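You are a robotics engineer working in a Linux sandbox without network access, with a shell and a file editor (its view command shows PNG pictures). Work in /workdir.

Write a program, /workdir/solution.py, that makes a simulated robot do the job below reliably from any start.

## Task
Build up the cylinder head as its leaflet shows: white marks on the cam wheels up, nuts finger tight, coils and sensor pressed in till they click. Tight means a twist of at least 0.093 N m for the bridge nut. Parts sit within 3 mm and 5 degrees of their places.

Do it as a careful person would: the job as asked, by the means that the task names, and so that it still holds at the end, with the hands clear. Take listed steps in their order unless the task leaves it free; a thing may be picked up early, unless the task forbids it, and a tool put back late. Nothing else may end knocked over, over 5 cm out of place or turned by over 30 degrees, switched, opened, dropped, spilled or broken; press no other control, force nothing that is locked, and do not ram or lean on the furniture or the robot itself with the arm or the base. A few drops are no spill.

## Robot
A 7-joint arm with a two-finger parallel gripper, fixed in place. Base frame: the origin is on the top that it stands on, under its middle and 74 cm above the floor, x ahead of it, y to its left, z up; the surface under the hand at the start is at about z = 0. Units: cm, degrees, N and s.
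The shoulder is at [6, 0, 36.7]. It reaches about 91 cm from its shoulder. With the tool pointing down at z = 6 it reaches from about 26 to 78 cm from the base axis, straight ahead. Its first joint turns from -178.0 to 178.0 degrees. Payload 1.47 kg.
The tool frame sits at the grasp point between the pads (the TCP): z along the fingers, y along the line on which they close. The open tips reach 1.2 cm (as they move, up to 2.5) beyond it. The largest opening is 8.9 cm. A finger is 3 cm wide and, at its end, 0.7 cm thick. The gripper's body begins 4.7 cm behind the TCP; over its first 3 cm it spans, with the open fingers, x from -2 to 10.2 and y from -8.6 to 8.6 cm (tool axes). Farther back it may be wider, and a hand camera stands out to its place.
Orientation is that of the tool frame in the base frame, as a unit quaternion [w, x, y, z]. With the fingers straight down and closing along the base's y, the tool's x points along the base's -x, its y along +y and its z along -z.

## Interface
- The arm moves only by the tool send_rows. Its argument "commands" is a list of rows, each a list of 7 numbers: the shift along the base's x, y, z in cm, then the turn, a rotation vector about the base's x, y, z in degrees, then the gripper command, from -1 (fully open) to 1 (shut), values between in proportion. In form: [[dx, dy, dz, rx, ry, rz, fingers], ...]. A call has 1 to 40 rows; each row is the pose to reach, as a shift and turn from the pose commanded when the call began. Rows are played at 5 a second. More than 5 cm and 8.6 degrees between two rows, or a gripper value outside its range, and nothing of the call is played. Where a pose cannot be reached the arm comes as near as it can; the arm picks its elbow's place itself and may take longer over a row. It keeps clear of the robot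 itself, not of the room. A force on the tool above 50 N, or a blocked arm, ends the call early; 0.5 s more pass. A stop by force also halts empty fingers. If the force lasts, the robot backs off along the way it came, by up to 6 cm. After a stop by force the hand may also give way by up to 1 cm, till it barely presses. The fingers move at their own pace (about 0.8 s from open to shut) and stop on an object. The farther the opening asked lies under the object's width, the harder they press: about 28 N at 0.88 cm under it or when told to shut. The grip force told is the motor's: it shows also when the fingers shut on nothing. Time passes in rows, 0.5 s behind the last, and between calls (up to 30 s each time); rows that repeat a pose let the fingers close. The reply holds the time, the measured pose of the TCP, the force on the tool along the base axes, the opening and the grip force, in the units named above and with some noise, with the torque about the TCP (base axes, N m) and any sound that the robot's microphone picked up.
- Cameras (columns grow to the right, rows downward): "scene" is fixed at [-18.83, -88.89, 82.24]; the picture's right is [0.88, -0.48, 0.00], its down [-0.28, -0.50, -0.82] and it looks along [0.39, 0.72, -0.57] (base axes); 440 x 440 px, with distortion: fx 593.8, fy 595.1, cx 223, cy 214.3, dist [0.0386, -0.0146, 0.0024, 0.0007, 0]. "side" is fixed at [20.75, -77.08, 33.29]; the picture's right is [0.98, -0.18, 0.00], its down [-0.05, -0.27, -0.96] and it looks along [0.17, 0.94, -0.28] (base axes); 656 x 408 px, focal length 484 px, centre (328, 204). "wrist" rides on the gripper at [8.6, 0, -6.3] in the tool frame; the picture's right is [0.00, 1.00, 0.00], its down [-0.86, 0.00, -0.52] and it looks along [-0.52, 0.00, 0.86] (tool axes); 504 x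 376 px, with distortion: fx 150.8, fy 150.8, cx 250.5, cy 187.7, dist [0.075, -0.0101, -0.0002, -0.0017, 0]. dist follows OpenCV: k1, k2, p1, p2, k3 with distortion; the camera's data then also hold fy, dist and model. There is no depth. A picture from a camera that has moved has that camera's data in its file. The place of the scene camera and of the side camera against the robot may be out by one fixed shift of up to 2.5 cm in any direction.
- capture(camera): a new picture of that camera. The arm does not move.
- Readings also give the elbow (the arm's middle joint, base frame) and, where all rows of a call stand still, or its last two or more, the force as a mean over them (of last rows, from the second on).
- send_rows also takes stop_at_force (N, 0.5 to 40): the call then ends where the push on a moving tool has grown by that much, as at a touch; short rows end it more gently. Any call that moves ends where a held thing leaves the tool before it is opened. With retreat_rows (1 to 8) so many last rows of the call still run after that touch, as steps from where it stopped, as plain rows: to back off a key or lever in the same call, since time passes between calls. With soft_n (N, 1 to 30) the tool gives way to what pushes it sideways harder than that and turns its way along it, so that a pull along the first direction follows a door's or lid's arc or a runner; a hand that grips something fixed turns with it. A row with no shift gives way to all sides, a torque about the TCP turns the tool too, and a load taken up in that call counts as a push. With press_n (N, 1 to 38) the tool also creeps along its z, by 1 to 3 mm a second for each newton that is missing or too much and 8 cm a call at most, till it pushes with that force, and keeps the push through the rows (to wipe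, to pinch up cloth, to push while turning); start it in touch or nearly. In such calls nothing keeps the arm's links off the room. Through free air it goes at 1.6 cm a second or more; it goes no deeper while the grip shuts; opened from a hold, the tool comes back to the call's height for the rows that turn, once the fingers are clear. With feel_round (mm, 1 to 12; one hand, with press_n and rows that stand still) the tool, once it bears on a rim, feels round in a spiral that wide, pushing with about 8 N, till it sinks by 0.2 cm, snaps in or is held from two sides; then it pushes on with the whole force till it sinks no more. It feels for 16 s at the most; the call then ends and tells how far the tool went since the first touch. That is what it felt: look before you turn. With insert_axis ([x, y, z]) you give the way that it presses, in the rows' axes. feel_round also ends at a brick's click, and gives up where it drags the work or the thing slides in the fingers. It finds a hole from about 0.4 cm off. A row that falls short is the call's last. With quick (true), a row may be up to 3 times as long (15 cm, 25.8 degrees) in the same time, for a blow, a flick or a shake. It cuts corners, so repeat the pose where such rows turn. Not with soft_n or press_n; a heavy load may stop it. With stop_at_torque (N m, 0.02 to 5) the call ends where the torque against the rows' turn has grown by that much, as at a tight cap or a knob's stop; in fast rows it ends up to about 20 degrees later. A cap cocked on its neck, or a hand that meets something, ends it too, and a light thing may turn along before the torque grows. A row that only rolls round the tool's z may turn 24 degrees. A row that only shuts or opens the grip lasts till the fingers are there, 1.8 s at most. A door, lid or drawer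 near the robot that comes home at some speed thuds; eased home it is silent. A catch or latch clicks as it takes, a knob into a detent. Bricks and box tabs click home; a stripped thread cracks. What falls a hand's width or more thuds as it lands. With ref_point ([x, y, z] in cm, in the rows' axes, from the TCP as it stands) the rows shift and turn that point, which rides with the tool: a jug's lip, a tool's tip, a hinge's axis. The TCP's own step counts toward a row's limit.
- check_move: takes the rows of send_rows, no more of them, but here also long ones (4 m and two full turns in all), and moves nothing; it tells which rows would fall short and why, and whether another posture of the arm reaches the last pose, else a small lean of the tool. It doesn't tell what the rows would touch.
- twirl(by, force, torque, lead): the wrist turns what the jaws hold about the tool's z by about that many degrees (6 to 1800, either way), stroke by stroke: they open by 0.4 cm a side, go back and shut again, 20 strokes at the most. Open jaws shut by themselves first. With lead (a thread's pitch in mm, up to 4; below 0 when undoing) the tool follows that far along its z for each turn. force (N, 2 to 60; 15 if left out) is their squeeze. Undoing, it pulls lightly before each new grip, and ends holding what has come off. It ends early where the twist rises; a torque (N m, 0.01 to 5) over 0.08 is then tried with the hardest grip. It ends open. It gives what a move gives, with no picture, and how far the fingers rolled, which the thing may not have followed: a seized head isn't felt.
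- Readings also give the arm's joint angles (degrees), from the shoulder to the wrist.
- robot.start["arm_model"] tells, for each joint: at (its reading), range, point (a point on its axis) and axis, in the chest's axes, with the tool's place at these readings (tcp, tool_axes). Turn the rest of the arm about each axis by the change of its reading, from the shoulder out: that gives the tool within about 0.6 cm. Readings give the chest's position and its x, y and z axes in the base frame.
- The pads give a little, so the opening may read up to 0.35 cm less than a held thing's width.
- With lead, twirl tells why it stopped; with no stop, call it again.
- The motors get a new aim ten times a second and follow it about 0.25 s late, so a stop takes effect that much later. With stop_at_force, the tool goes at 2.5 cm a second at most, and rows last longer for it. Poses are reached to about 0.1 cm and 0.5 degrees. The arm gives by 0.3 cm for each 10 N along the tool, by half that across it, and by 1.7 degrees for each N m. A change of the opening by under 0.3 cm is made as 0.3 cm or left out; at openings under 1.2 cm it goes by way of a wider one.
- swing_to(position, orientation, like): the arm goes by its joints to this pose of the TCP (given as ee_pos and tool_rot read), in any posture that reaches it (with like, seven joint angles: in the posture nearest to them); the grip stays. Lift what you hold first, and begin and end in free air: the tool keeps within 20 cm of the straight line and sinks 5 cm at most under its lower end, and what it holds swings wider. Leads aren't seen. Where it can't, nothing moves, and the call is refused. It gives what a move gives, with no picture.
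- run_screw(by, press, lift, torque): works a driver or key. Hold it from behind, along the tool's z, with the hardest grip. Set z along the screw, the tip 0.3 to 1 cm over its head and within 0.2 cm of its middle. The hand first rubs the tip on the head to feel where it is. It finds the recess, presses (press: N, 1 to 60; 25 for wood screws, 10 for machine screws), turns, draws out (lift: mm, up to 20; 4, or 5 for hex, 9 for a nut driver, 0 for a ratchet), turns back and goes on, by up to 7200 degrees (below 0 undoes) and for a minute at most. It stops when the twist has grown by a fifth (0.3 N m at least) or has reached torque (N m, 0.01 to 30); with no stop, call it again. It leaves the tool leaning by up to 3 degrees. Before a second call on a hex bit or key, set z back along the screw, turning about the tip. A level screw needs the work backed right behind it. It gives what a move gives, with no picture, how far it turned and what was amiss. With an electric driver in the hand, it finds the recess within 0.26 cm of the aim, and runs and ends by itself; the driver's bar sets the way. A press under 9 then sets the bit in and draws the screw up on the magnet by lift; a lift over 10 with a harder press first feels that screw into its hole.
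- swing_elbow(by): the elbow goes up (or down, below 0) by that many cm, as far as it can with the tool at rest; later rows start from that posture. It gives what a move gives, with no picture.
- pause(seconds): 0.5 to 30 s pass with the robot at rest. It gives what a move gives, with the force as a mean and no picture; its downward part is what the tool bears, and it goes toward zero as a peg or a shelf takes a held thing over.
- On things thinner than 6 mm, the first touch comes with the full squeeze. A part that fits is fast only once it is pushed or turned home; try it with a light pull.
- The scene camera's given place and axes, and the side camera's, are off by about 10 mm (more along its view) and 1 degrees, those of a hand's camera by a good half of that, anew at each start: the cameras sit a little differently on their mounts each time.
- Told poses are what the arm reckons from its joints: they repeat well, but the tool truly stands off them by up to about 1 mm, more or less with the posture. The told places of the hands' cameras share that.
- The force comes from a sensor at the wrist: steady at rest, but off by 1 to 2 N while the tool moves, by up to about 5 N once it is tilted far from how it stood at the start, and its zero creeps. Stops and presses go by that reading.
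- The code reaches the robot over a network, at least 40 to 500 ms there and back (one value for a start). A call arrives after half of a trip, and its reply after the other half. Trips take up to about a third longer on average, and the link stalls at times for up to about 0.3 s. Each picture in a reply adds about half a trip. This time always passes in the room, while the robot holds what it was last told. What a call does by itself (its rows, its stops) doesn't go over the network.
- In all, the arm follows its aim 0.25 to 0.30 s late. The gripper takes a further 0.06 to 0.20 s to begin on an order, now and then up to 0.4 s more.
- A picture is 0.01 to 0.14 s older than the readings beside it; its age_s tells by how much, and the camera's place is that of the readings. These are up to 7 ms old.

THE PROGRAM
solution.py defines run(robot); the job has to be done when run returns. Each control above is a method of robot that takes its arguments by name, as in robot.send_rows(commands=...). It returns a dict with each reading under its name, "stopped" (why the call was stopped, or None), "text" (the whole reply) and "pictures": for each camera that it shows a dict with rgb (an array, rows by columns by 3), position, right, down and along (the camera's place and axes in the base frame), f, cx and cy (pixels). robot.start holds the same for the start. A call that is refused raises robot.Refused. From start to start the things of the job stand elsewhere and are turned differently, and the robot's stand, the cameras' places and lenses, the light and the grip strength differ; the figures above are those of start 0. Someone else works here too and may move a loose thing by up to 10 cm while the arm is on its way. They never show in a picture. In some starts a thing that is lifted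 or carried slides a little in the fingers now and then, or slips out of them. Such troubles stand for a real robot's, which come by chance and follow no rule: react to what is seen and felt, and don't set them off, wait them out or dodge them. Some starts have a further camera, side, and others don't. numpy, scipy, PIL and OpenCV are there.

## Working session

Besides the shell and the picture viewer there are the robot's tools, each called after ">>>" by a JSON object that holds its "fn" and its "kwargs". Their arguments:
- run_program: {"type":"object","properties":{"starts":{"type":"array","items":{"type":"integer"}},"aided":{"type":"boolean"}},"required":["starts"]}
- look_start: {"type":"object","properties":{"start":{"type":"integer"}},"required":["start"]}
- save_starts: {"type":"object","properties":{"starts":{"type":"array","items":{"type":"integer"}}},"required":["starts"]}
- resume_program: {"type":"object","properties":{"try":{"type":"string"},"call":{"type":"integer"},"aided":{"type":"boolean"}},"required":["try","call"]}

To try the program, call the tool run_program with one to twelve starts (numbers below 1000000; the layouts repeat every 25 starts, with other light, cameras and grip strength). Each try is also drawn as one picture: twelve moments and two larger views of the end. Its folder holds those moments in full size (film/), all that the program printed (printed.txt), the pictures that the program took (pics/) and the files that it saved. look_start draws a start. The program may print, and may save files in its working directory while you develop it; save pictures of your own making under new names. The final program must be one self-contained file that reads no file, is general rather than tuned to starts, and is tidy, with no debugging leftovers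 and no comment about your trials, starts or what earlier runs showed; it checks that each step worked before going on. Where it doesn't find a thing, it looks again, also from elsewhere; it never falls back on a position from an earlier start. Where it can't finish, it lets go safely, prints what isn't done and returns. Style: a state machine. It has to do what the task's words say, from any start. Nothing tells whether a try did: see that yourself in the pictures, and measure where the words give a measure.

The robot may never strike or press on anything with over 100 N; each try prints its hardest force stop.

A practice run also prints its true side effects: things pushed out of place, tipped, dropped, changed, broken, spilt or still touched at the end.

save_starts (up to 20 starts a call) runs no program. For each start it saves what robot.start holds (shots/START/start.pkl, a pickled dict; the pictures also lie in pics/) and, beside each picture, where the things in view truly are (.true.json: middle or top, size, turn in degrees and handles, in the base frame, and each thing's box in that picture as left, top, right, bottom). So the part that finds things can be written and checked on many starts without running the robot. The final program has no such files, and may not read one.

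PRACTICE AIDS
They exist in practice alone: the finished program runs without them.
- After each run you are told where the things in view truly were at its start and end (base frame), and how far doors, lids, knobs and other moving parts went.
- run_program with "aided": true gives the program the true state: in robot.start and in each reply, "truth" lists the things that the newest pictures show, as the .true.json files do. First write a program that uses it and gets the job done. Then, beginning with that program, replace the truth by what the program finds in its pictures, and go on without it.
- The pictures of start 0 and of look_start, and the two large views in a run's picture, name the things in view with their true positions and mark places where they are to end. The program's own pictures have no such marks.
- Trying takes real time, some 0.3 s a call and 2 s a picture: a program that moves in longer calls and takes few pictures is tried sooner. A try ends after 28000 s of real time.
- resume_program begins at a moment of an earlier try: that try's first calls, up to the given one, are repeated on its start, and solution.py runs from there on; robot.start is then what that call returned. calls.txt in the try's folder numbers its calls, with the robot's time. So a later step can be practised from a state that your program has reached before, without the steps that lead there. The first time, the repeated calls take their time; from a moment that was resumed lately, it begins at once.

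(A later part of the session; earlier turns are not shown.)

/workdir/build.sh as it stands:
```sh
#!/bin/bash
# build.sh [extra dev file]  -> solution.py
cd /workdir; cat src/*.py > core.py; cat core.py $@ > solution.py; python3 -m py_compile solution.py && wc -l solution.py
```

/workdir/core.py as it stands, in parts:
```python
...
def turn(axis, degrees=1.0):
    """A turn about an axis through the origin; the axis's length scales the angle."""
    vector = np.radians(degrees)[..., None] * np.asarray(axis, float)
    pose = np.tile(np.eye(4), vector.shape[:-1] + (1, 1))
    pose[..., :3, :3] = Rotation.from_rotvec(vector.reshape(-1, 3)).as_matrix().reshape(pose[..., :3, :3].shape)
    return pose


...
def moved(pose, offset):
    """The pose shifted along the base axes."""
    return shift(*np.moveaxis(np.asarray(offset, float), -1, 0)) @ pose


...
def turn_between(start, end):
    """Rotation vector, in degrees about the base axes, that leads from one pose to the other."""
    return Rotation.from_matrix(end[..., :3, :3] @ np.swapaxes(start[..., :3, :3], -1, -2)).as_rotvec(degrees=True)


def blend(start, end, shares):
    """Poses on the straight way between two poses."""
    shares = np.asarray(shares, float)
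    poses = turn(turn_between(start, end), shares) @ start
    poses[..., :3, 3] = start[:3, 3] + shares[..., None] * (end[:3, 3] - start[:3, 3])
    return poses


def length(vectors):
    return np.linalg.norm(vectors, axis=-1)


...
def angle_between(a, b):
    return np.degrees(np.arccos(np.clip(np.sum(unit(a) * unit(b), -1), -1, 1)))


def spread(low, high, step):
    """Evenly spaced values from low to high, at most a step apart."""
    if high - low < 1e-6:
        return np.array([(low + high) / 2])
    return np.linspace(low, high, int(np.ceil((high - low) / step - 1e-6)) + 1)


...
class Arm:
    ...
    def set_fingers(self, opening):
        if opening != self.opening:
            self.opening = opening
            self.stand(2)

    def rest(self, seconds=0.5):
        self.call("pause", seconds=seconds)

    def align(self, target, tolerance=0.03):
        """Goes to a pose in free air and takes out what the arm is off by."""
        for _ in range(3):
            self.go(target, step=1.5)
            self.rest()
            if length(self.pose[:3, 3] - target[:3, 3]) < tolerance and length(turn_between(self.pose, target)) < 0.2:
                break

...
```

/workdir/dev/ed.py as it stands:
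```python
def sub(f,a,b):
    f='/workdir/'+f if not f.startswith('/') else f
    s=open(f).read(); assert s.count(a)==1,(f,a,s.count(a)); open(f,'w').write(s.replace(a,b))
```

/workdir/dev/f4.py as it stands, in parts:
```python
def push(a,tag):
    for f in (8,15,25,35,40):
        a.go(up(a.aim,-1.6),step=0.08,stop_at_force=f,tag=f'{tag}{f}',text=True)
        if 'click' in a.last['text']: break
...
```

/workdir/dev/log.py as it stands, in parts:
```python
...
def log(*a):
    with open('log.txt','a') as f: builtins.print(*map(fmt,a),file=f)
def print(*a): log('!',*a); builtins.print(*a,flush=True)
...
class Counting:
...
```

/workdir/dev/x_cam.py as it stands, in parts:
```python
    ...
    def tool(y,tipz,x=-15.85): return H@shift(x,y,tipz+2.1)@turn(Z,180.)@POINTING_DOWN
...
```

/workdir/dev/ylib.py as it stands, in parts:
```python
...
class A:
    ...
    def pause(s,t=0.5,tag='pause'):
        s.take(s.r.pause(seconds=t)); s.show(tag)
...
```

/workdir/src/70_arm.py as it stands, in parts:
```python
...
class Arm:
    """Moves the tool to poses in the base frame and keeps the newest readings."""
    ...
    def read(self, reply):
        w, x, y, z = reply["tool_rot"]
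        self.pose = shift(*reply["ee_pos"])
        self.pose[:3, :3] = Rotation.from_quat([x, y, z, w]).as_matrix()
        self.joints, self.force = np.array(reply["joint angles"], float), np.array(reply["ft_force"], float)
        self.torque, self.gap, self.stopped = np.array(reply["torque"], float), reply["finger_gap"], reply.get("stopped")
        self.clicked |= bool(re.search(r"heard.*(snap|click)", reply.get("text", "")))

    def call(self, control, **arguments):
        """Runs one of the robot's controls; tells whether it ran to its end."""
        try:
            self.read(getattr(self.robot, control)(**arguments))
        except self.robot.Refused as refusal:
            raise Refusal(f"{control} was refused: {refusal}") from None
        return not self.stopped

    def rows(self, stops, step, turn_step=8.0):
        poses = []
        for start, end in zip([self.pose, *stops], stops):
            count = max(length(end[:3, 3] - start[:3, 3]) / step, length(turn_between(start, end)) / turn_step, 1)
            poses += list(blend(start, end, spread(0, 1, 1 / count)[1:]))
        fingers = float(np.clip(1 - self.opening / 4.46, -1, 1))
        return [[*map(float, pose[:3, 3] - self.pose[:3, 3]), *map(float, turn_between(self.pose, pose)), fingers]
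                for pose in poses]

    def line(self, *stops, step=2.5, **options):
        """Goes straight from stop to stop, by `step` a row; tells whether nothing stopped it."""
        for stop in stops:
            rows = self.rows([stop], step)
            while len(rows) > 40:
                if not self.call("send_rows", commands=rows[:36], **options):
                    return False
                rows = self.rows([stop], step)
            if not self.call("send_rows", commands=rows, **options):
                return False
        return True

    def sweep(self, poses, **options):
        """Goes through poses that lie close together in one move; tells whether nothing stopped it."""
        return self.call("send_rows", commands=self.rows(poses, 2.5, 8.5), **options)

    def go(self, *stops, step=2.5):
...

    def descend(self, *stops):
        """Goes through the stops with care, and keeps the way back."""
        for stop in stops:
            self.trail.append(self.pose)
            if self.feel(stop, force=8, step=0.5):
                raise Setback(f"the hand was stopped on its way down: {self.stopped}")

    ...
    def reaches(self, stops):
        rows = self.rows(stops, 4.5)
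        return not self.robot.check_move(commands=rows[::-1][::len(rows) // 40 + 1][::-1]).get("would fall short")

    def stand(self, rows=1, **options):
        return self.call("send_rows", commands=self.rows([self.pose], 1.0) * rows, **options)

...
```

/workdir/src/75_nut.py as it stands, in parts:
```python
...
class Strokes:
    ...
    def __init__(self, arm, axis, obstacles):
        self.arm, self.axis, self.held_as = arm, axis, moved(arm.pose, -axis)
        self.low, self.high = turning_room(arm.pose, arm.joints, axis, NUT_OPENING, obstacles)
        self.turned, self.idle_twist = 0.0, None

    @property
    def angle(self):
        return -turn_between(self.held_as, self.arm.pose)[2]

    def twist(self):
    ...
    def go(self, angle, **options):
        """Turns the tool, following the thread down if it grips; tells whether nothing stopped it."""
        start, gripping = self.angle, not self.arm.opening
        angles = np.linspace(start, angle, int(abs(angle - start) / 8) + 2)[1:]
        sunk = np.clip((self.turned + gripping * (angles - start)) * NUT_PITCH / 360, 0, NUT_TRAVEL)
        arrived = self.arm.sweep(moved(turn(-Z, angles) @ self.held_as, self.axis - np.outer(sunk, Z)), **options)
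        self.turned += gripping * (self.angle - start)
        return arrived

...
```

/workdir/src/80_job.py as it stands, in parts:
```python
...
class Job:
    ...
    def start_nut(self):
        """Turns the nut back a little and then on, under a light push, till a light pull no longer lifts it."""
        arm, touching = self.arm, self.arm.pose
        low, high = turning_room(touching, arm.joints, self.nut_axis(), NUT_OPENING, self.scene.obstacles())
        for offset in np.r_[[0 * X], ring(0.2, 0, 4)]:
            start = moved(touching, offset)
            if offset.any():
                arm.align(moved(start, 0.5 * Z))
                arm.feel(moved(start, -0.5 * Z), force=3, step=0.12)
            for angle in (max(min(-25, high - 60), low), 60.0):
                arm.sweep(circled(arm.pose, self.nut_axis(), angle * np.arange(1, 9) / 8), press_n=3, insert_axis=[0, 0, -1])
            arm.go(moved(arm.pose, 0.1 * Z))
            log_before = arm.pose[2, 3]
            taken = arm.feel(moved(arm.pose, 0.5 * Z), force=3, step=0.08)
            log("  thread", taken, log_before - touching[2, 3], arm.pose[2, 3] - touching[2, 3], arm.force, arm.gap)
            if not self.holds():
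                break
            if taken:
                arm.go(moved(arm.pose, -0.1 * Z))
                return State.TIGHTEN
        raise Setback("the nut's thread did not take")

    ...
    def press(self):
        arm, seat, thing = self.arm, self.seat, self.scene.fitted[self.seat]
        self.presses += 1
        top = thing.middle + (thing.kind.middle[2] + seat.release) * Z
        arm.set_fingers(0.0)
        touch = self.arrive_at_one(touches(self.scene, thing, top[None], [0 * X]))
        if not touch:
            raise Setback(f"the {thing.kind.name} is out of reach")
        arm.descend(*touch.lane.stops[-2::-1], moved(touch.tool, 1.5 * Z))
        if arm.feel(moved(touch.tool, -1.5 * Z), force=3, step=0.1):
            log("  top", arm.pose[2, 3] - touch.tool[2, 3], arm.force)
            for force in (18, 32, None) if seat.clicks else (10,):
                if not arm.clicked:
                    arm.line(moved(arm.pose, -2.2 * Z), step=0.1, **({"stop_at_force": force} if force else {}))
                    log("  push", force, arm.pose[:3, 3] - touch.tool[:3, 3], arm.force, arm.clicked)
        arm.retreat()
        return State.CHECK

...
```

View /workdir/runs/027_start50/film.png

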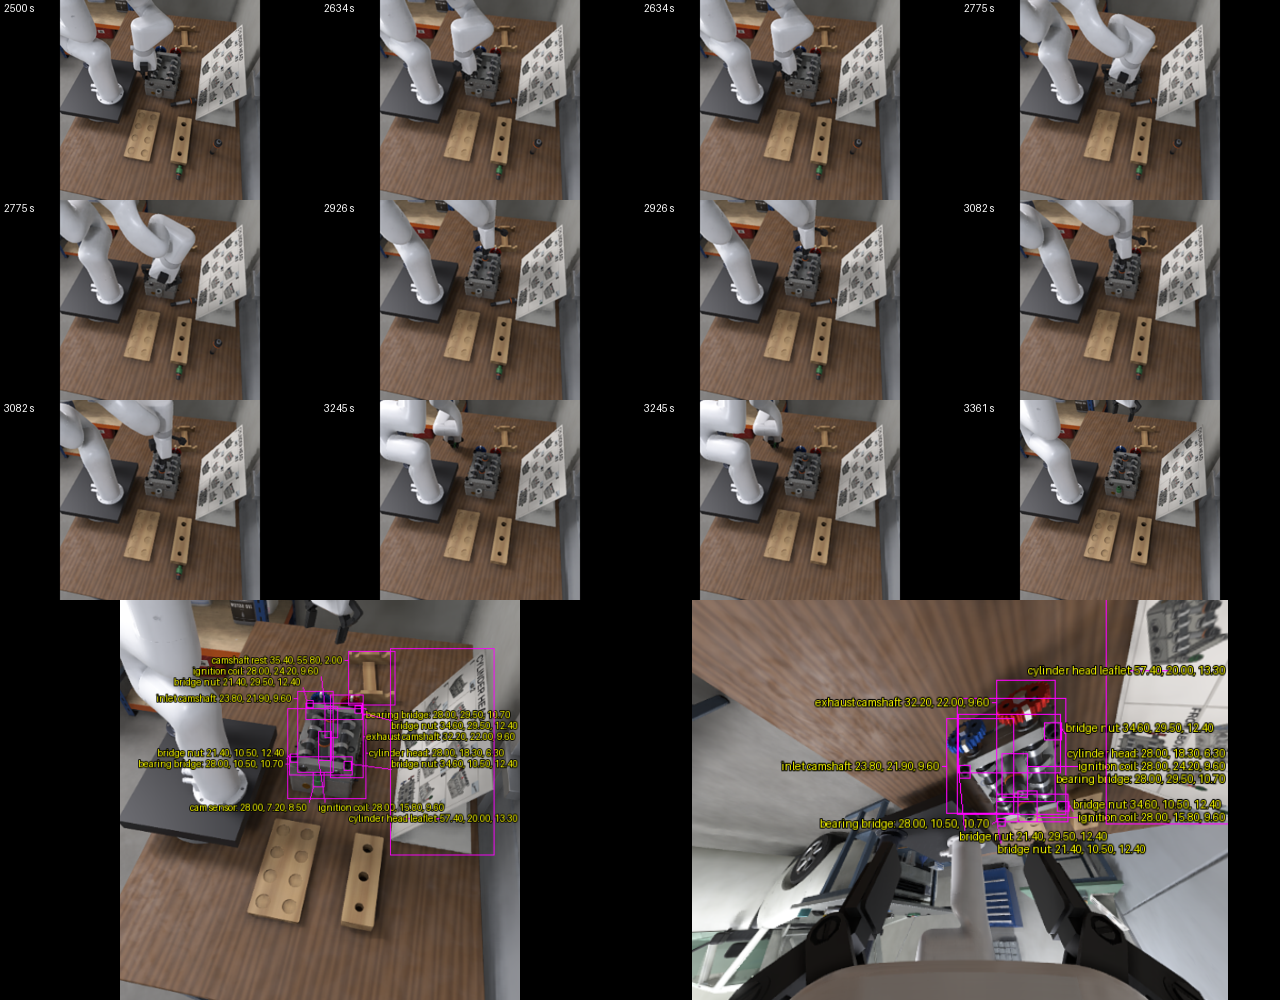

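```bash
cd /workdir; sed -n '1535,1553p' runs/027_start50/calls.txt | tr '\n' ';'; wc -l runs/027_start50/calls.txt; tail -2 runs/027_start50/calls.txt; head -3 runs/027_start50/calls.txt
cd dev; python3 - <<'E'
from ed import sub
sub('src/70_arm.py','''    def rows(self, stops, step, turn_step=8.0):
        poses = []
        for start, end in zip([self.pose, *stops], stops):
            count = max(length(end[:3, 3] - start[:3, 3]) / step, length(turn_between(start, end)) / turn_step, 1)
            poses += list(blend(start, end, spread(0, 1, 1 / count)[1:]))
        fingers = float(np.clip(1 - self.opening / 4.46, -1, 1))
        return [[*map(float, pose[:3, 3] - self.pose[:3, 3]), *map(float, turn_between(self.pose, pose)), fingers]
                for pose in poses]
''','''    def rows(self, stops, step):
        """Rows that lead from the first of the stops through the others."""
        poses, first = [], stops[0]
        for start, end in zip(stops, stops[1:]):
            count = max(length(end[:3, 3] - start[:3, 3]) / step, length(turn_between(start, end)) / 8.2, 1)
            poses += list(blend(start, end, spread(0, 1, 1 / count)[1:]))
        fingers = float(np.clip(1 - self.opening / 4.46, -1, 1))
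        return [[*map(float, pose[:3, 3] - first[:3, 3]), *map(float, turn_between(first, pose)), fingers] for pose in poses]
''')
sub('src/70_arm.py','''            rows = self.rows([stop], step)
            while len(rows) > 40:
                if not self.call("send_rows", commands=rows[:36], **options):
                    return False
                rows = self.rows([stop], step)
''','''            while len(rows := self.rows([self.pose, stop], step)) > 40:
                if not self.call("send_rows", commands=rows[:36], **options):
                    return False
''')
sub('src/70_arm.py','''        """Goes through poses that lie close together in one move; tells whether nothing stopped it."""
        return self.call("send_rows", commands=self.rows(poses, 2.5, 8.5), **options)
''','''        """Goes from the first of the poses through the others in one move; tells whether nothing stopped it."""
        return self.call("send_rows", commands=self.rows(poses, 2.5), **options)
''')
sub('src/70_arm.py','rows = self.rows(stops, 4.5)','rows = self.rows([self.pose, *stops], 4.5)')
sub('src/70_arm.py','''        return self.call("send_rows", commands=self.rows([self.pose], 1.0) * rows, **options)''','''        return self.sweep([self.pose] * (rows + 1), **options)''')
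sub('src/80_job.py','angle * np.arange(1, 9) / 8)','np.linspace(0, angle, 9))')
sub('src/75_nut.py','''        self.turned, self.idle_twist = 0.0, None

    @property
    def angle(self):
        return -turn_between(self.held_as, self.arm.pose)[2]
''','''        self.aim, self.turned, self.idle_twist = arm.pose, 0.0, None

    @property
    def angle(self):
        return -turn_between(self.held_as, self.aim)[2]
''')
sub('src/75_nut.py','''        arrived = self.arm.sweep(moved(turn(-Z, angles) @ self.held_as, self.axis - np.outer(sunk, Z)), **options)
''','''        poses = moved(turn(-Z, angles) @ self.held_as, self.axis - np.outer(sunk, Z))
        arrived = self.arm.sweep([self.aim, *poses], **options)
        self.aim = poses[-1] if arrived else self.arm.pose
''')
E
cd ..; cat > dev/x_press.py <<'E'


def run(robot):
    robot=Counting(robot); robot.start=dict(robot.r.pause(seconds=.5)); robot.start['pictures']=robot.r.capture(camera='wrist')['pictures']
    arm=Arm(robot); arm.opening=0.0; p0=arm.pose
    print('lean',angle_between(arm.pose[:3,2],-Z),arm.pose[:3,2].round(2),arm.pose[:3,3].round(2),arm.force)
    MODE=open('/workdir/dev/mode.txt').read().split()
    if MODE[0]=='n':
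        for f in range(6,39,4):
            arm.stand(4,press_n=f,insert_axis=[0,0,-1]); print(f,(arm.pose-p0)[:3,3].round(2),arm.force,arm.torque,arm.clicked,arm.stopped,robot.t)
            if arm.clicked or arm.stopped: break
    else:
        for k in range(14):
            arm.sweep(moved(arm.pose,np.outer(np.linspace(0,float(MODE[1]),7),-Z))); print(k,(arm.pose-p0)[:3,3].round(2),arm.force,arm.torque,arm.clicked,arm.stopped,robot.t)
            if arm.clicked or arm.stopped: break
    arm.sweep([arm.pose,moved(arm.pose,3*Z)])
E
echo "p 0.12" > dev/mode.txt; ./build.sh dev/log.py dev/x_press.py
```

```text
1535 3040.0 s pause;1536 3041.9 s send_rows;1537 3043.9 s send_rows;1538 3065.4 s send_rows;1539 3068.0 s send_rows;1540 3069.7 s send_rows;1541 3071.5 s send_rows;1542 3073.4 s send_rows;1543 3075.3 s swing_to;1544 3077.1 s swing_to;1545 3077.4 s check_move;1546 3078.5 s send_rows;1547 3082.2 s send_rows;1548 3087.7 s send_rows;1549 3090.7 s send_rows;1550 3094.1 s send_rows;1551 3096.0 s send_rows;1552 3097.1 s send_rows;1553 3098.5 s pause;1704 runs/027_start50/calls.txt
1703 3359.6 s send_rows
1704 3360.9 s send_rows
1 1.3 s send_rows
2 6.5 s swing_to
3 7.8 s pause
2755 solution.py
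```

>>> {"fn": "resume_program", "kwargs": {"try": "027_start50", "call": 1548}}

```text
start 50: the program ran to its end; ended at 3113 s after 14 calls; force stops 1, the hardest at 88 N; side effects: none; picture: runs/028_start50/film.png
truly, at the start (base frame, cm): cylinder head middle [28.0, 18.3, 6.3], turned -90.0 degrees; bucket tappet middle [42.9, 1.4, 1.3], turned 63.0 degrees; bucket tappet middle [27.9, -31.1, 1.3], turned 45.0 degrees; bucket tappet middle [21.5, -22.0, 2.3], turned 42.0 degrees; bucket tappet middle [34.5, -15.9, 1.3], turned -17.0 degrees; bucket tappet middle [33.8, -4.0, 1.3], turned -166.0 degrees; bucket tappet middle [29.0, 1.7, 1.3], turned 43.0 degrees; bucket tappet middle [22.1, -32.4, 1.3], turned -42.0 degrees; bucket tappet middle [56.7, -5.3, 1.3], turned 19.0 degrees; inlet camshaft middle [30.5, 57.1, 4.0], turned -81.0 degrees; exhaust camshaft middle [39.6, 58.6, 4.0], turned -81.0 degrees; bearing bridge middle [16.1, 50.4, 1.1], turned 133.0 degrees; bearing bridge middle [15.5, 38.2, 1.1], turned -67.0 degrees; bridge nut middle [44.3, 19.4, 0.7], turned -124.0 degrees; bridge nut middle [50.5, -16.6, 0.7], turned -129.0 degrees; bridge nut middle [51.7, -6.0, 0.7], turned -33.0 degrees
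truly, at the end (base frame, cm): cylinder head middle [28.0, 18.3, 6.3], turned -90.0 degrees; bucket tappet middle [32.2, 26.1, 6.7], turned -113.0 degrees; bucket tappet middle [23.8, 17.7, 6.7], turned 66.0 degrees; bucket tappet middle [32.2, 17.7, 6.7], turned -39.0 degrees; bucket tappet middle [32.2, 13.9, 6.7], turned -137.0 degrees; bucket tappet middle [23.8, 22.3, 6.7], turned 119.0 degrees; bucket tappet middle [32.2, 22.3, 6.7], turned 126.0 degrees; inlet camshaft middle [23.8, 21.9, 9.6], turned -90.0 degrees; exhaust camshaft middle [32.2, 22.0, 9.6], turned -90.0 degrees; bearing bridge middle [28.0, 10.5, 10.7], turned 90.0 degrees; bearing bridge middle [28.0, 29.5, 10.7], turned -89.0 degrees; bridge nut middle [21.4, 29.5, 12.4], turned 43.0 degrees; bridge nut middle [34.6, 29.5, 12.4], turned -120.0 degrees; bridge nut middle [34.6, 10.5, 12.4], turned 145.0 degrees; bridge nut middle [21.4, 10.5, 12.4], turned 100.0 degrees; ignition coil middle [28.0, 24.2, 9.6], turned 141.0 degrees
lean 0.22921490472254175 [ 0.  0. -1.] [28.03 15.76 18.95] [0.2 0.3 0.3]
0 [0.02 0.02 0.  ] [-0.2  0.4  2.5] [-0.09  0.02  0.  ] False None 3091.7
1 [-0.01  0.05  0.  ] [0.  0.  4.6] [-0.08  0.05  0.01] False None 3093.8
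2 [ 0.06  0.06 -0.02] [-0.3  0.4  6.7] [-0.12  0.09  0.  ] False None 3096.0
3 [ 0.14  0.11 -0.01] [-0.6  0.  10.7] [-0.14  0.12  0.  ] False None 3098.1
4 [ 0.14  0.13 -0.02] [-1.  -0.3 13.3] [-0.15  0.14  0.  ] False None 3100.2
5 [ 0.18  0.15 -0.01] [-1.3 -0.4 15.5] [-0.19  0.15 -0.01] False None 3102.3
6 [ 0.19  0.2  -0.01] [-1.3 -0.5 17.3] [-0.21  0.15  0.  ] False None 3104.4
7 [ 0.29  0.2  -0.01] [-1.3 -0.2 19.2] [-0.2   0.16 -0.01] False None 3106.4
8 [ 0.31  0.29 -0.03] [-1.6 -0.6 21.3] [-0.2   0.18  0.  ] False None 3108.5
9 [ 0.35  0.31 -0.03] [-2.3 -0.8 23.5] [-0.25  0.22  0.  ] False None 3110.6
10 [ 0.25  0.2  -0.07] [ 0.2  0.5 -0.2] [-0.1   0.02  0.  ] True stopped in row 2: the force on the tool passed its limit at 88 N (the readings are from after the stop); the commanded pose is now the measured one 3111.8
```

```bash
cd /workdir/runs; grep -l snap */log.txt */printed.txt 2>/dev/null | tr '\n' ' '; for f in $(grep -l snap 017*/log.txt 018*/log.txt 019*/log.txt 2>/dev/null); do echo == $f; grep -B4 -A3 snap $f | grep -v 'hand\|  head' | cut -c1-200; done | head -90
```

```text
017_start5/log.txt 017_start9/log.txt 027_start50/log.txt 028_start50/log.txt 010_start0/printed.txt == 017_start5/log.txt
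  lowered True 0.27 [-3.60 0.20 -1.00] 3.00
PRESS #959 t2069 cpu57 m206
  top -0.45 [-0.10 0.10 0.70]
    ['heard: snap'] send_rows 967
  push 18 [0.15 0.29 -0.60] [-0.40 0.00 1.30] True
CHECK #969 t2091 cpu57 m206
--
  pressed {'feel_round': 5} 0.20 [0.13 -0.14] [-2.70 0.20 3.00] None
PRESS #1059 t2254 cpu65 m206
  top -0.46 [-0.20 0.60 0.30]
  push 18 [0.13 0.13 -0.46] [-0.10 0.40 1.60] False
    ['heard: snap'] send_rows 1068
  push 32 [0.21 0.24 -0.57] [-0.40 -0.10 1.90] True
CHECK #1070 t2279 cpu65 m206
== 017_start9/log.txt
PRESS #972 t2210 cpu62 m212
  top -0.47 [-0.10 -0.30 1.40]
  push 18 [0.25 0.34 -0.44] [-0.80 -0.90 3.70] False
  push 32 [0.32 0.36 -0.47] [0.10 -0.60 4.00] False
    ['heard: snap'] send_rows 982
  push None [0.56 0.62 -0.64] [-7.70 -12.30 46.1] True
CHECK #984 t2243 cpu62 m212
--
  pressed {'feel_round': 5} 0.14 [-0.37 -0.33] [0.40 5.50 6.40] None
PRESS #1072 t2408 cpu67 m212
  top -0.45 [-0.80 -0.30 1.00]
  push 18 [0.29 0.22 -0.46] [-0.40 -0.40 1.80] False
    ['heard: snap'] send_rows 1081
  push 32 [0.50 0.40 -0.56] [-2.20 -1.00 2.90] True
CHECK #1083 t2434 cpu67 m212
```

```bash
cd /workdir/runs; cat 010_start0/printed.txt | cut -c1-220 | tail -30; cat 010_start0/calls.txt | tail -1; cat ../dev/ylib.py | head -60
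```

```text
go t394.6 p 43.20 -26.55 22.92 | err -0.05 0.00 0.02 / -0.1 0.2 0.0 F 0.9 -0.5 -0.3 T 0.090 0.120 0.020 gap 2.57 27.8 
pause t395.8 p 43.24 -26.58 22.91 | err -0.01 -0.03 0.01 / -0.1 0.2 0.0 F 1.2 -0.3 -0.4 T 0.060 0.170 0.020 gap 2.57 28.0 
swing t398.6 p 34.02 -35.98 22.97 | err 0.02 0.02 0.07 / 0.2 -0.1 -0.0 F 1.0 -0.3 -0.3 T 0.060 0.140 0.010 gap 2.57 27.7 
go t400.5 p 34.01 -35.97 4.90 | err 0.01 0.03 0.00 / -0.1 0.0 -0.1 F 0.8 -0.4 -0.5 T 0.080 0.100 0.010 gap 2.57 27.6 
go t403.3 p 34.07 -35.95 2.93 | err 0.07 0.05 0.03 / -0.1 0.0 -0.1 F 1.2 -0.4 -0.4 T 0.090 0.160 0.010 gap 2.57 27.9 
go t404.7 p 34.07 -35.97 2.93 | err 0.07 0.03 0.03 / -0.1 0.0 -0.1 F 1.2 -0.6 0.0 T 0.110 0.150 0.010 gap 4.24 0.2 
go t406.1 p 33.97 -35.93 14.95 | err -0.03 0.07 0.05 / -0.1 -0.1 -0.1 F 0.9 -0.6 -0.2 T 0.120 0.120 0.020 gap 4.24 0.0 
swing t408.8 p 33.46 -35.61 17.03 | err 0.07 0.04 0.02 / 0.0 0.2 -0.3 F 0.5 -0.2 0.5 T 0.060 0.080 0.000 gap 4.24 0.1 
go t410.2 p 33.42 -35.63 5.96 | err 0.03 0.02 -0.05 / -0.1 0.2 -0.3 F 0.4 -0.2 0.5 T 0.050 0.080 0.000 gap 4.24 0.0 
go t413.4 p 33.42 -35.64 2.77 | err 0.03 0.01 0.76 / 0.0 0.2 -0.3 F 0.3 -0.4 0.9 T 0.090 0.090 0.020 gap 4.24 0.1 stopped in row 10: the force on the tool changed by as much as was asked; the commanded pose now lies on t
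   >> stopped in row 10: the force on the tool changed by as much as was asked; the commanded pose now lies on the row's line, as far along as the tool got
shut t415.1 p 33.45 -35.58 2.84 | err 0.03 0.06 0.07 / -0.1 -0.2 0.0 F 0.5 0.4 3.4 T 0.110 0.060 0.010 gap 2.57 27.8 
go t417.8 p 33.31 -35.63 26.94 | err -0.08 0.02 -0.07 / -0.0 -0.1 0.3 F 0.4 -0.3 0.3 T 0.070 0.070 0.000 gap 2.57 28.2 
Traceback (most recent call last):
  File "solution.py", line 389, in run
    a.swing(up(P[g4],12)); a.go(up(P[g4],0.8),step=3,hold=1); a.snap(f'{g4}a'); a.snap(f'{g4}s','side')
    ~~~~~~~^^^^^^^^^^^^^^
  File "solution.py", line 345, in swing
    s.take(s.r.swing_to(position=[float(v) for v in T[:3,3]],orientation=quat(T),like=[float(v) for v in q])); s.aim=T
           ~~~~~~~~~~~~^^^^^^^^^^^^^^^^^^^^^^^^^^^^^^^^^^^^^^^^^^^^^^^^^^^^^^^^^^^^^^^^^^^^^^^^^^^^^^^^^^^^^
Refused: it found no way there; nothing moved
222 418.0 s capture

import pickle, time
def quat(pose):
    x,y,z,w=Rotation.from_matrix(pose[:3,:3]).as_quat(); return [float(v) for v in (w,x,y,z)]
def pose_of(r):
    w,x,y,z=r['tool_rot']; p=shift(*r['ee_pos']); p[:3,:3]=Rotation.from_quat([x,y,z,w]).as_matrix(); return p
class A:
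    def __init__(s,robot):
        s.r=robot; s.take(robot.start); s.aim=s.pose; s.g=-1.0; s.v=True
    def take(s,r):
        s.last=r; s.pose=pose_of(r); s.q=np.array(r['joint angles'],float)
    def show(s,tag,text=False):
        l=s.last; f=lambda v,n=2:' '.join(f'{x:.{n}f}' for x in v)
        if s.v: print(f"{tag} t{l['time_s']} p {f(l['ee_pos'])} | err {f(s.pose[:3,3]-s.aim[:3,3])} / {f(turn_between(s.aim,s.pose),1)} F {f(l['ft_force'],1)} T {f(l['torque'],3)} gap {l['finger_gap']} {l['grip_force']} {l['stopped'] or ''}")
        if text: print('   >>',' | '.join(x for x in l['text'].split('\n') if not x.startswith(('time_s','ee_pos','tool_rot','ft_force','torque:','finger_gap','grip_force','joint angles','elbow','chest','joints allow'))))
    def go(s,T=None,gap=None,step=4.,astep=8.,hold=0,tag='go',text=False,**kw):
        T=s.aim if T is None else T
        if gap is not None: s.g=float(np.clip(1-gap/4.46,-1,1))
        d=T[:3,3]-s.aim[:3,3]; w=turn_between(s.aim,T)
        n=int(max(1,np.ceil(length(d)/step),np.ceil(length(w)/astep)))
        rows=[[*map(float,d*(i+1)/n),*map(float,w*(i+1)/n),s.g] for i in range(n)]
        rows+=[rows[-1]]*hold
        s.take(s.r.send_rows(commands=rows,**kw)); s.aim=T
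        s.show(tag,text or bool(s.last['stopped']))
        if s.last['stopped'] or 'press_n' in kw or 'soft_n' in kw: s.aim=s.pose
        return s.last
    def swing(s,T,tag='swing'):
        Q=postures(T[None],np.arange(-170,171,5.))[0]; c=posture_cost(Q)+np.abs(Q-s.q).max(-1)/400
        q=Q[np.nanargmin(c)]
        s.take(s.r.swing_to(position=[float(v) for v in T[:3,3]],orientation=quat(T),like=[float(v) for v in q])); s.aim=T
        s.show(tag)
    def pause(s,t=0.5,tag='pause'):
        s.take(s.r.pause(seconds=t)); s.show(tag)
    def call(s,name,**kw):
        s.take(getattr(s.r,name)(**kw)); s.show(name,True); s.aim=s.pose
    def snap(s,name,cam='wrist'):
        r=s.r.capture(camera=cam); r=dict(r); r['pose']=s.pose; r['gap']=s.last['finger_gap']
        pickle.dump(r,open(f'{name}.pkl','wb')); return r
def down(x,y,z,yaw=0): return shift(x,y,z)@turn(Z,float(yaw))@POINTING_DOWN
def up(T,dz): return shift(0,0,dz)@T
HEAD0=shift(28,20,0)@turn(Z,-90.)
```

```bash
cd /workdir; cat > dev/x_press.py <<'E'


def run(robot):
    robot=Counting(robot); robot.start=dict(robot.r.pause(seconds=.5)); robot.start['pictures']=robot.r.capture(camera='wrist')['pictures']
    arm=Arm(robot); arm.opening=0.0; p0=arm.pose
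    MODE=open('/workdir/dev/mode.txt').read().split()
    def show(k): print(k,(arm.pose-p0)[:3,3].round(2),arm.force,arm.torque[:2],arm.gap,arm.clicked,(arm.stopped or '')[:70],robot.t)
    if 'grip' in MODE:
        arm.sweep([arm.pose,moved(p0,1*Z)]); arm.set_fingers(4.6); arm.rest(1.0); arm.align(moved(p0,-3.2*Z)); arm.set_fingers(0.0); arm.rest(); p0=arm.pose; show('grip')
    if MODE[0]=='n':
        for f in range(6,39,int(MODE[1])):
            arm.stand(4,press_n=f,insert_axis=[0,0,-1]); show(f)
            if arm.clicked or arm.stopped: break
    else:
        for k in range(16):
            back=(p0-arm.pose)[:3,3]*[1,1,0]*('comp' in MODE)
            arm.sweep(moved(arm.pose,np.outer(np.linspace(0,1,7),back-float(MODE[1])*Z)))
            if arm.clicked or arm.stopped or k%3==2: show(k)
            if arm.clicked or arm.stopped: break
    arm.rest(1.0); show('end')
    if 'grip' in MODE: arm.set_fingers(4.6)
    arm.sweep([arm.pose,moved(arm.pose,3*Z)])
E
echo "p 0.12 comp" > dev/mode.txt; ./build.sh dev/log.py dev/x_press.py
```

```text
2761 solution.py
```

>>> {"fn": "resume_program", "kwargs": {"try": "027_start50", "call": 1548}}

```text
start 50: the program ran to its end; ended at 3120 s after 17 calls; force stops 0; side effects: none; picture: runs/029_start50/film.png
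truly, at the start (base frame, cm): cylinder head middle [28.0, 18.3, 6.3], turned -90.0 degrees; bucket tappet middle [42.9, 1.4, 1.3], turned 63.0 degrees; bucket tappet middle [27.9, -31.1, 1.3], turned 45.0 degrees; bucket tappet middle [21.5, -22.0, 2.3], turned 42.0 degrees; bucket tappet middle [34.5, -15.9, 1.3], turned -17.0 degrees; bucket tappet middle [33.8, -4.0, 1.3], turned -166.0 degrees; bucket tappet middle [29.0, 1.7, 1.3], turned 43.0 degrees; bucket tappet middle [22.1, -32.4, 1.3], turned -42.0 degrees; bucket tappet middle [56.7, -5.3, 1.3], turned 19.0 degrees; inlet camshaft middle [30.5, 57.1, 4.0], turned -81.0 degrees; exhaust camshaft middle [39.6, 58.6, 4.0], turned -81.0 degrees; bearing bridge middle [16.1, 50.4, 1.1], turned 133.0 degrees; bearing bridge middle [15.5, 38.2, 1.1], turned -67.0 degrees; bridge nut middle [44.3, 19.4, 0.7], turned -124.0 degrees; bridge nut middle [50.5, -16.6, 0.7], turned -129.0 degrees; bridge nut middle [51.7, -6.0, 0.7], turned -33.0 degrees
truly, at the end (base frame, cm): cylinder head middle [28.0, 18.3, 6.3], turned -90.0 degrees; bucket tappet middle [32.2, 26.1, 6.7], turned -113.0 degrees; bucket tappet middle [23.8, 17.7, 6.7], turned 66.0 degrees; bucket tappet middle [32.2, 17.7, 6.7], turned -39.0 degrees; bucket tappet middle [32.2, 13.9, 6.7], turned -137.0 degrees; bucket tappet middle [23.8, 22.3, 6.7], turned 119.0 degrees; bucket tappet middle [32.2, 22.3, 6.7], turned 126.0 degrees; inlet camshaft middle [23.8, 21.9, 9.6], turned -90.0 degrees; exhaust camshaft middle [32.2, 22.0, 9.6], turned -90.0 degrees; bearing bridge middle [28.0, 10.5, 10.7], turned 90.0 degrees; bearing bridge middle [28.0, 29.5, 10.7], turned -89.0 degrees; bridge nut middle [21.4, 29.5, 12.4], turned 43.0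 degrees; bridge nut middle [34.6, 29.5, 12.4], turned -120.0 degrees; bridge nut middle [34.6, 10.5, 12.4], turned 145.0 degrees; bridge nut middle [21.4, 10.5, 12.4], turned 100.0 degrees; ignition coil middle [28.0, 24.2, 9.6], turned 141.0 degrees
2 [0.03 0.02 0.  ] [-0.4  0.3  6.5] [-0.09  0.03] 0.0 False  3096.0
5 [ 0.06  0.02 -0.03] [-0.7  0.2 14.5] [-0.15  0.12] 0.0 False  3102.3
8 [ 0.1   0.07 -0.02] [-1.  -0.2 22.3] [-0.17  0.18] 0.0 False  3108.5
11 [ 0.02  0.06 -0.04] [-1.  -0.1 27.9] [-0.22  0.22] 0.0 False  3114.8
12 [-0.03  0.02 -0.12] [-1.6 -2.  29.1] [-0.24  0.25] 0.0 True  3116.9
end [-0.03  0.02 -0.12] [-1.5 -2.1 29.1] [-0.23  0.26] 0.0 True  3118.8
```

```bash
cd /workdir; echo "n 4 grip" > dev/mode.txt
```

```text
(no output)
```

>>> {"fn": "resume_program", "kwargs": {"try": "027_start50", "call": 1548}}

```text
start 50: the program ran to its end; ended at 3121 s after 22 calls; force stops 0; side effects: none; picture: runs/030_start50/film.png
truly, at the start (base frame, cm): cylinder head middle [28.0, 18.3, 6.3], turned -90.0 degrees; bucket tappet middle [42.9, 1.4, 1.3], turned 63.0 degrees; bucket tappet middle [27.9, -31.1, 1.3], turned 45.0 degrees; bucket tappet middle [21.5, -22.0, 2.3], turned 42.0 degrees; bucket tappet middle [34.5, -15.9, 1.3], turned -17.0 degrees; bucket tappet middle [33.8, -4.0, 1.3], turned -166.0 degrees; bucket tappet middle [29.0, 1.7, 1.3], turned 43.0 degrees; bucket tappet middle [22.1, -32.4, 1.3], turned -42.0 degrees; bucket tappet middle [56.7, -5.3, 1.3], turned 19.0 degrees; inlet camshaft middle [30.5, 57.1, 4.0], turned -81.0 degrees; exhaust camshaft middle [39.6, 58.6, 4.0], turned -81.0 degrees; bearing bridge middle [16.1, 50.4, 1.1], turned 133.0 degrees; bearing bridge middle [15.5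, 38.2, 1.1], turned -67.0 degrees; bridge nut middle [44.3, 19.4, 0.7], turned -124.0 degrees; bridge nut middle [50.5, -16.6, 0.7], turned -129.0 degrees; bridge nut middle [51.7, -6.0, 0.7], turned -33.0 degrees
truly, at the end (base frame, cm): cylinder head middle [28.0, 18.3, 6.3], turned -90.0 degrees; bucket tappet middle [32.2, 26.1, 6.7], turned -113.0 degrees; bucket tappet middle [23.8, 17.7, 6.7], turned 66.0 degrees; bucket tappet middle [32.2, 17.7, 6.7], turned -39.0 degrees; bucket tappet middle [32.2, 13.9, 6.7], turned -137.0 degrees; bucket tappet middle [23.8, 22.3, 6.7], turned 119.0 degrees; bucket tappet middle [32.2, 22.3, 6.7], turned 126.0 degrees; inlet camshaft middle [23.8, 21.9, 9.6], turned -90.0 degrees; exhaust camshaft middle [32.2, 22.0, 9.6], turned -90.0 degrees; bearing bridge middle [28.0, 10.5, 10.7], turned 90.0 degrees; bearing bridge middle [28.0, 29.5, 10.7], turned -89.0 degrees; bridge nut middle [21.4, 29.5, 12.4], turned 43.0 degrees; bridge nut middle [34.6, 29.5, 12.4], turned -120.0 degrees; bridge nut middle [34.6, 10.5, 12.4], turned 145.0 degrees; bridge nut middle [21.4, 10.5, 12.4], turned 100.0 degrees; ignition coil middle [28.0, 24.2, 9.6], turned 141.0 degrees
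grip [0. 0. 0.] [0.2 0.6 0.1] [-0.08  0.05] 2.96 False  3105.3
6 [0.06 0.   0.01] [-0.7  0.9  4.5] [-0.03  0.03] 2.96 False  3107.0
10 [ 0.11  0.06 -0.01] [-1.2 -0.7  9.7] [-0.2  0.1] 2.96 False  3108.7
14 [ 0.18  0.09 -0.01] [-1.7 -0.5 12. ] [-0.12  0.15] 2.96 False  3110.3
18 [ 0.23  0.15 -0.03] [-2.4 -1.3 16.9] [-0.22  0.23] 2.96 False  3112.0
22 [ 0.31  0.17 -0.07] [-4.6 -1.4 23.9] [-0.18  0.24] 2.96 False  3113.8
26 [ 0.08  0.04 -0.29] [-8.1 -3.7 24.9] [-0.15  0.26] 2.96 True  3115.7
end [ 0.08  0.04 -0.29] [-8.3 -3.9 24.7] [-0.12  0.23] 2.96 True  3117.5
```

```bash
cd /workdir; echo "n 4" > dev/mode.txt
```

```text
(no output)
```

>>> {"fn": "resume_program", "kwargs": {"try": "027_start50", "call": 1548}}

```text
start 50: the program ran to its end; ended at 3103 s after 10 calls; force stops 1, the hardest at 88 N; side effects: none; picture: runs/031_start50/film.png
truly, at the start (base frame, cm): cylinder head middle [28.0, 18.3, 6.3], turned -90.0 degrees; bucket tappet middle [42.9, 1.4, 1.3], turned 63.0 degrees; bucket tappet middle [27.9, -31.1, 1.3], turned 45.0 degrees; bucket tappet middle [21.5, -22.0, 2.3], turned 42.0 degrees; bucket tappet middle [34.5, -15.9, 1.3], turned -17.0 degrees; bucket tappet middle [33.8, -4.0, 1.3], turned -166.0 degrees; bucket tappet middle [29.0, 1.7, 1.3], turned 43.0 degrees; bucket tappet middle [22.1, -32.4, 1.3], turned -42.0 degrees; bucket tappet middle [56.7, -5.3, 1.3], turned 19.0 degrees; inlet camshaft middle [30.5, 57.1, 4.0], turned -81.0 degrees; exhaust camshaft middle [39.6, 58.6, 4.0], turned -81.0 degrees; bearing bridge middle [16.1, 50.4, 1.1], turned 133.0 degrees; bearing bridge middle [15.5, 38.2, 1.1], turned -67.0 degrees; bridge nut middle [44.3, 19.4, 0.7], turned -124.0 degrees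; bridge nut middle [50.5, -16.6, 0.7], turned -129.0 degrees; bridge nut middle [51.7, -6.0, 0.7], turned -33.0 degrees
truly, at the end (base frame, cm): cylinder head middle [28.0, 18.3, 6.3], turned -90.0 degrees; bucket tappet middle [32.2, 26.1, 6.7], turned -113.0 degrees; bucket tappet middle [23.8, 17.7, 6.7], turned 66.0 degrees; bucket tappet middle [32.2, 17.7, 6.7], turned -39.0 degrees; bucket tappet middle [32.2, 13.9, 6.7], turned -137.0 degrees; bucket tappet middle [23.8, 22.3, 6.7], turned 119.0 degrees; bucket tappet middle [32.2, 22.3, 6.7], turned 126.0 degrees; inlet camshaft middle [23.8, 21.9, 9.6], turned -90.0 degrees; exhaust camshaft middle [32.2, 22.0, 9.6], turned -90.0 degrees; bearing bridge middle [28.0, 10.5, 10.7], turned 90.0 degrees; bearing bridge middle [28.0, 29.5, 10.7], turned -89.0 degrees; bridge nut middle [21.4, 29.5, 12.4], turned 43.0 degrees; bridge nut middle [34.6, 29.5, 12.4], turned -120.0 degrees; bridge nut middle [34.6, 10.5, 12.4], turned 145.0 degrees; bridge nut middle [21.4, 10.5, 12.4], turned 100.0 degrees; ignition coil middle [28.0, 24.2, 9.6], turned 141.0 degrees
6 [ 0.01  0.08 -0.01] [-0.1  0.3  6. ] [-0.14  0.08] 0.0 False  3091.3
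10 [ 0.11  0.11 -0.01] [-0.9 -0.1 10.7] [-0.12  0.11] 0.0 False  3093.0
14 [ 0.12  0.16 -0.02] [-0.9 -0.4 12.7] [-0.16  0.13] 0.0 False  3094.8
18 [ 0.32  0.23 -0.03] [-1.1 -0.3 16.7] [-0.18  0.17] 0.0 False  3096.5
22 [ 0.31  0.3  -0.04] [-2.4 -1.3 23.3] [-0.25  0.23] 0.0 False  3098.2
26 [ 0.26  0.24 -0.06] [ 0.1  0.3 -0.2] [-0.06  0.02] 0.0 True stopped in row 3: the force on the tool passed its limit at 88 N (the  3099.6
end [ 0.26  0.24 -0.03] [0.1 0.3 0. ] [-0.06  0.01] 0.0 True  3101.5
```

```bash
cd /workdir/dev; python3 - <<'E'
from ed import sub
sub('src/80_job.py','''            for force in (18, 32, None) if seat.clicks else (10,):
                if not arm.clicked:
                    arm.line(moved(arm.pose, -2.2 * Z), step=0.1, **({"stop_at_force": force} if force else {}))
                    log("  push", force, arm.pose[:3, 3] - touch.tool[:3, 3], arm.force, arm.clicked)
''','''            arm.push(47 if seat.clicks else 10)
''')
sub('src/70_arm.py','''    def descend(self, *stops):''','''    def push(self, force):
        """Pushes down harder and harder on what the tool touches, till that clicks home or the force is reached.

        The arm yields sideways under the load, which would cock the part, so the tool is steered back each time.
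        """
        start = self.pose
        for _ in range(22):
            off = (self.pose - start)[:3, 3]
            if self.clicked or self.force[2] > force or off[2] < -2.0:
                break
            if not self.sweep(moved(self.pose, np.outer(np.linspace(0, 1, 8), -off * [1, 1, 0] - 0.16 * Z))):
                break
            log_last = off, self.force
        log("  push", (self.pose - start)[:3, 3], self.force, self.clicked, locals().get("log_last"))

    def descend(self, *stops):''')
E
cd ..; ./build.sh dev/log.py
```

```text
2751 solution.py
```

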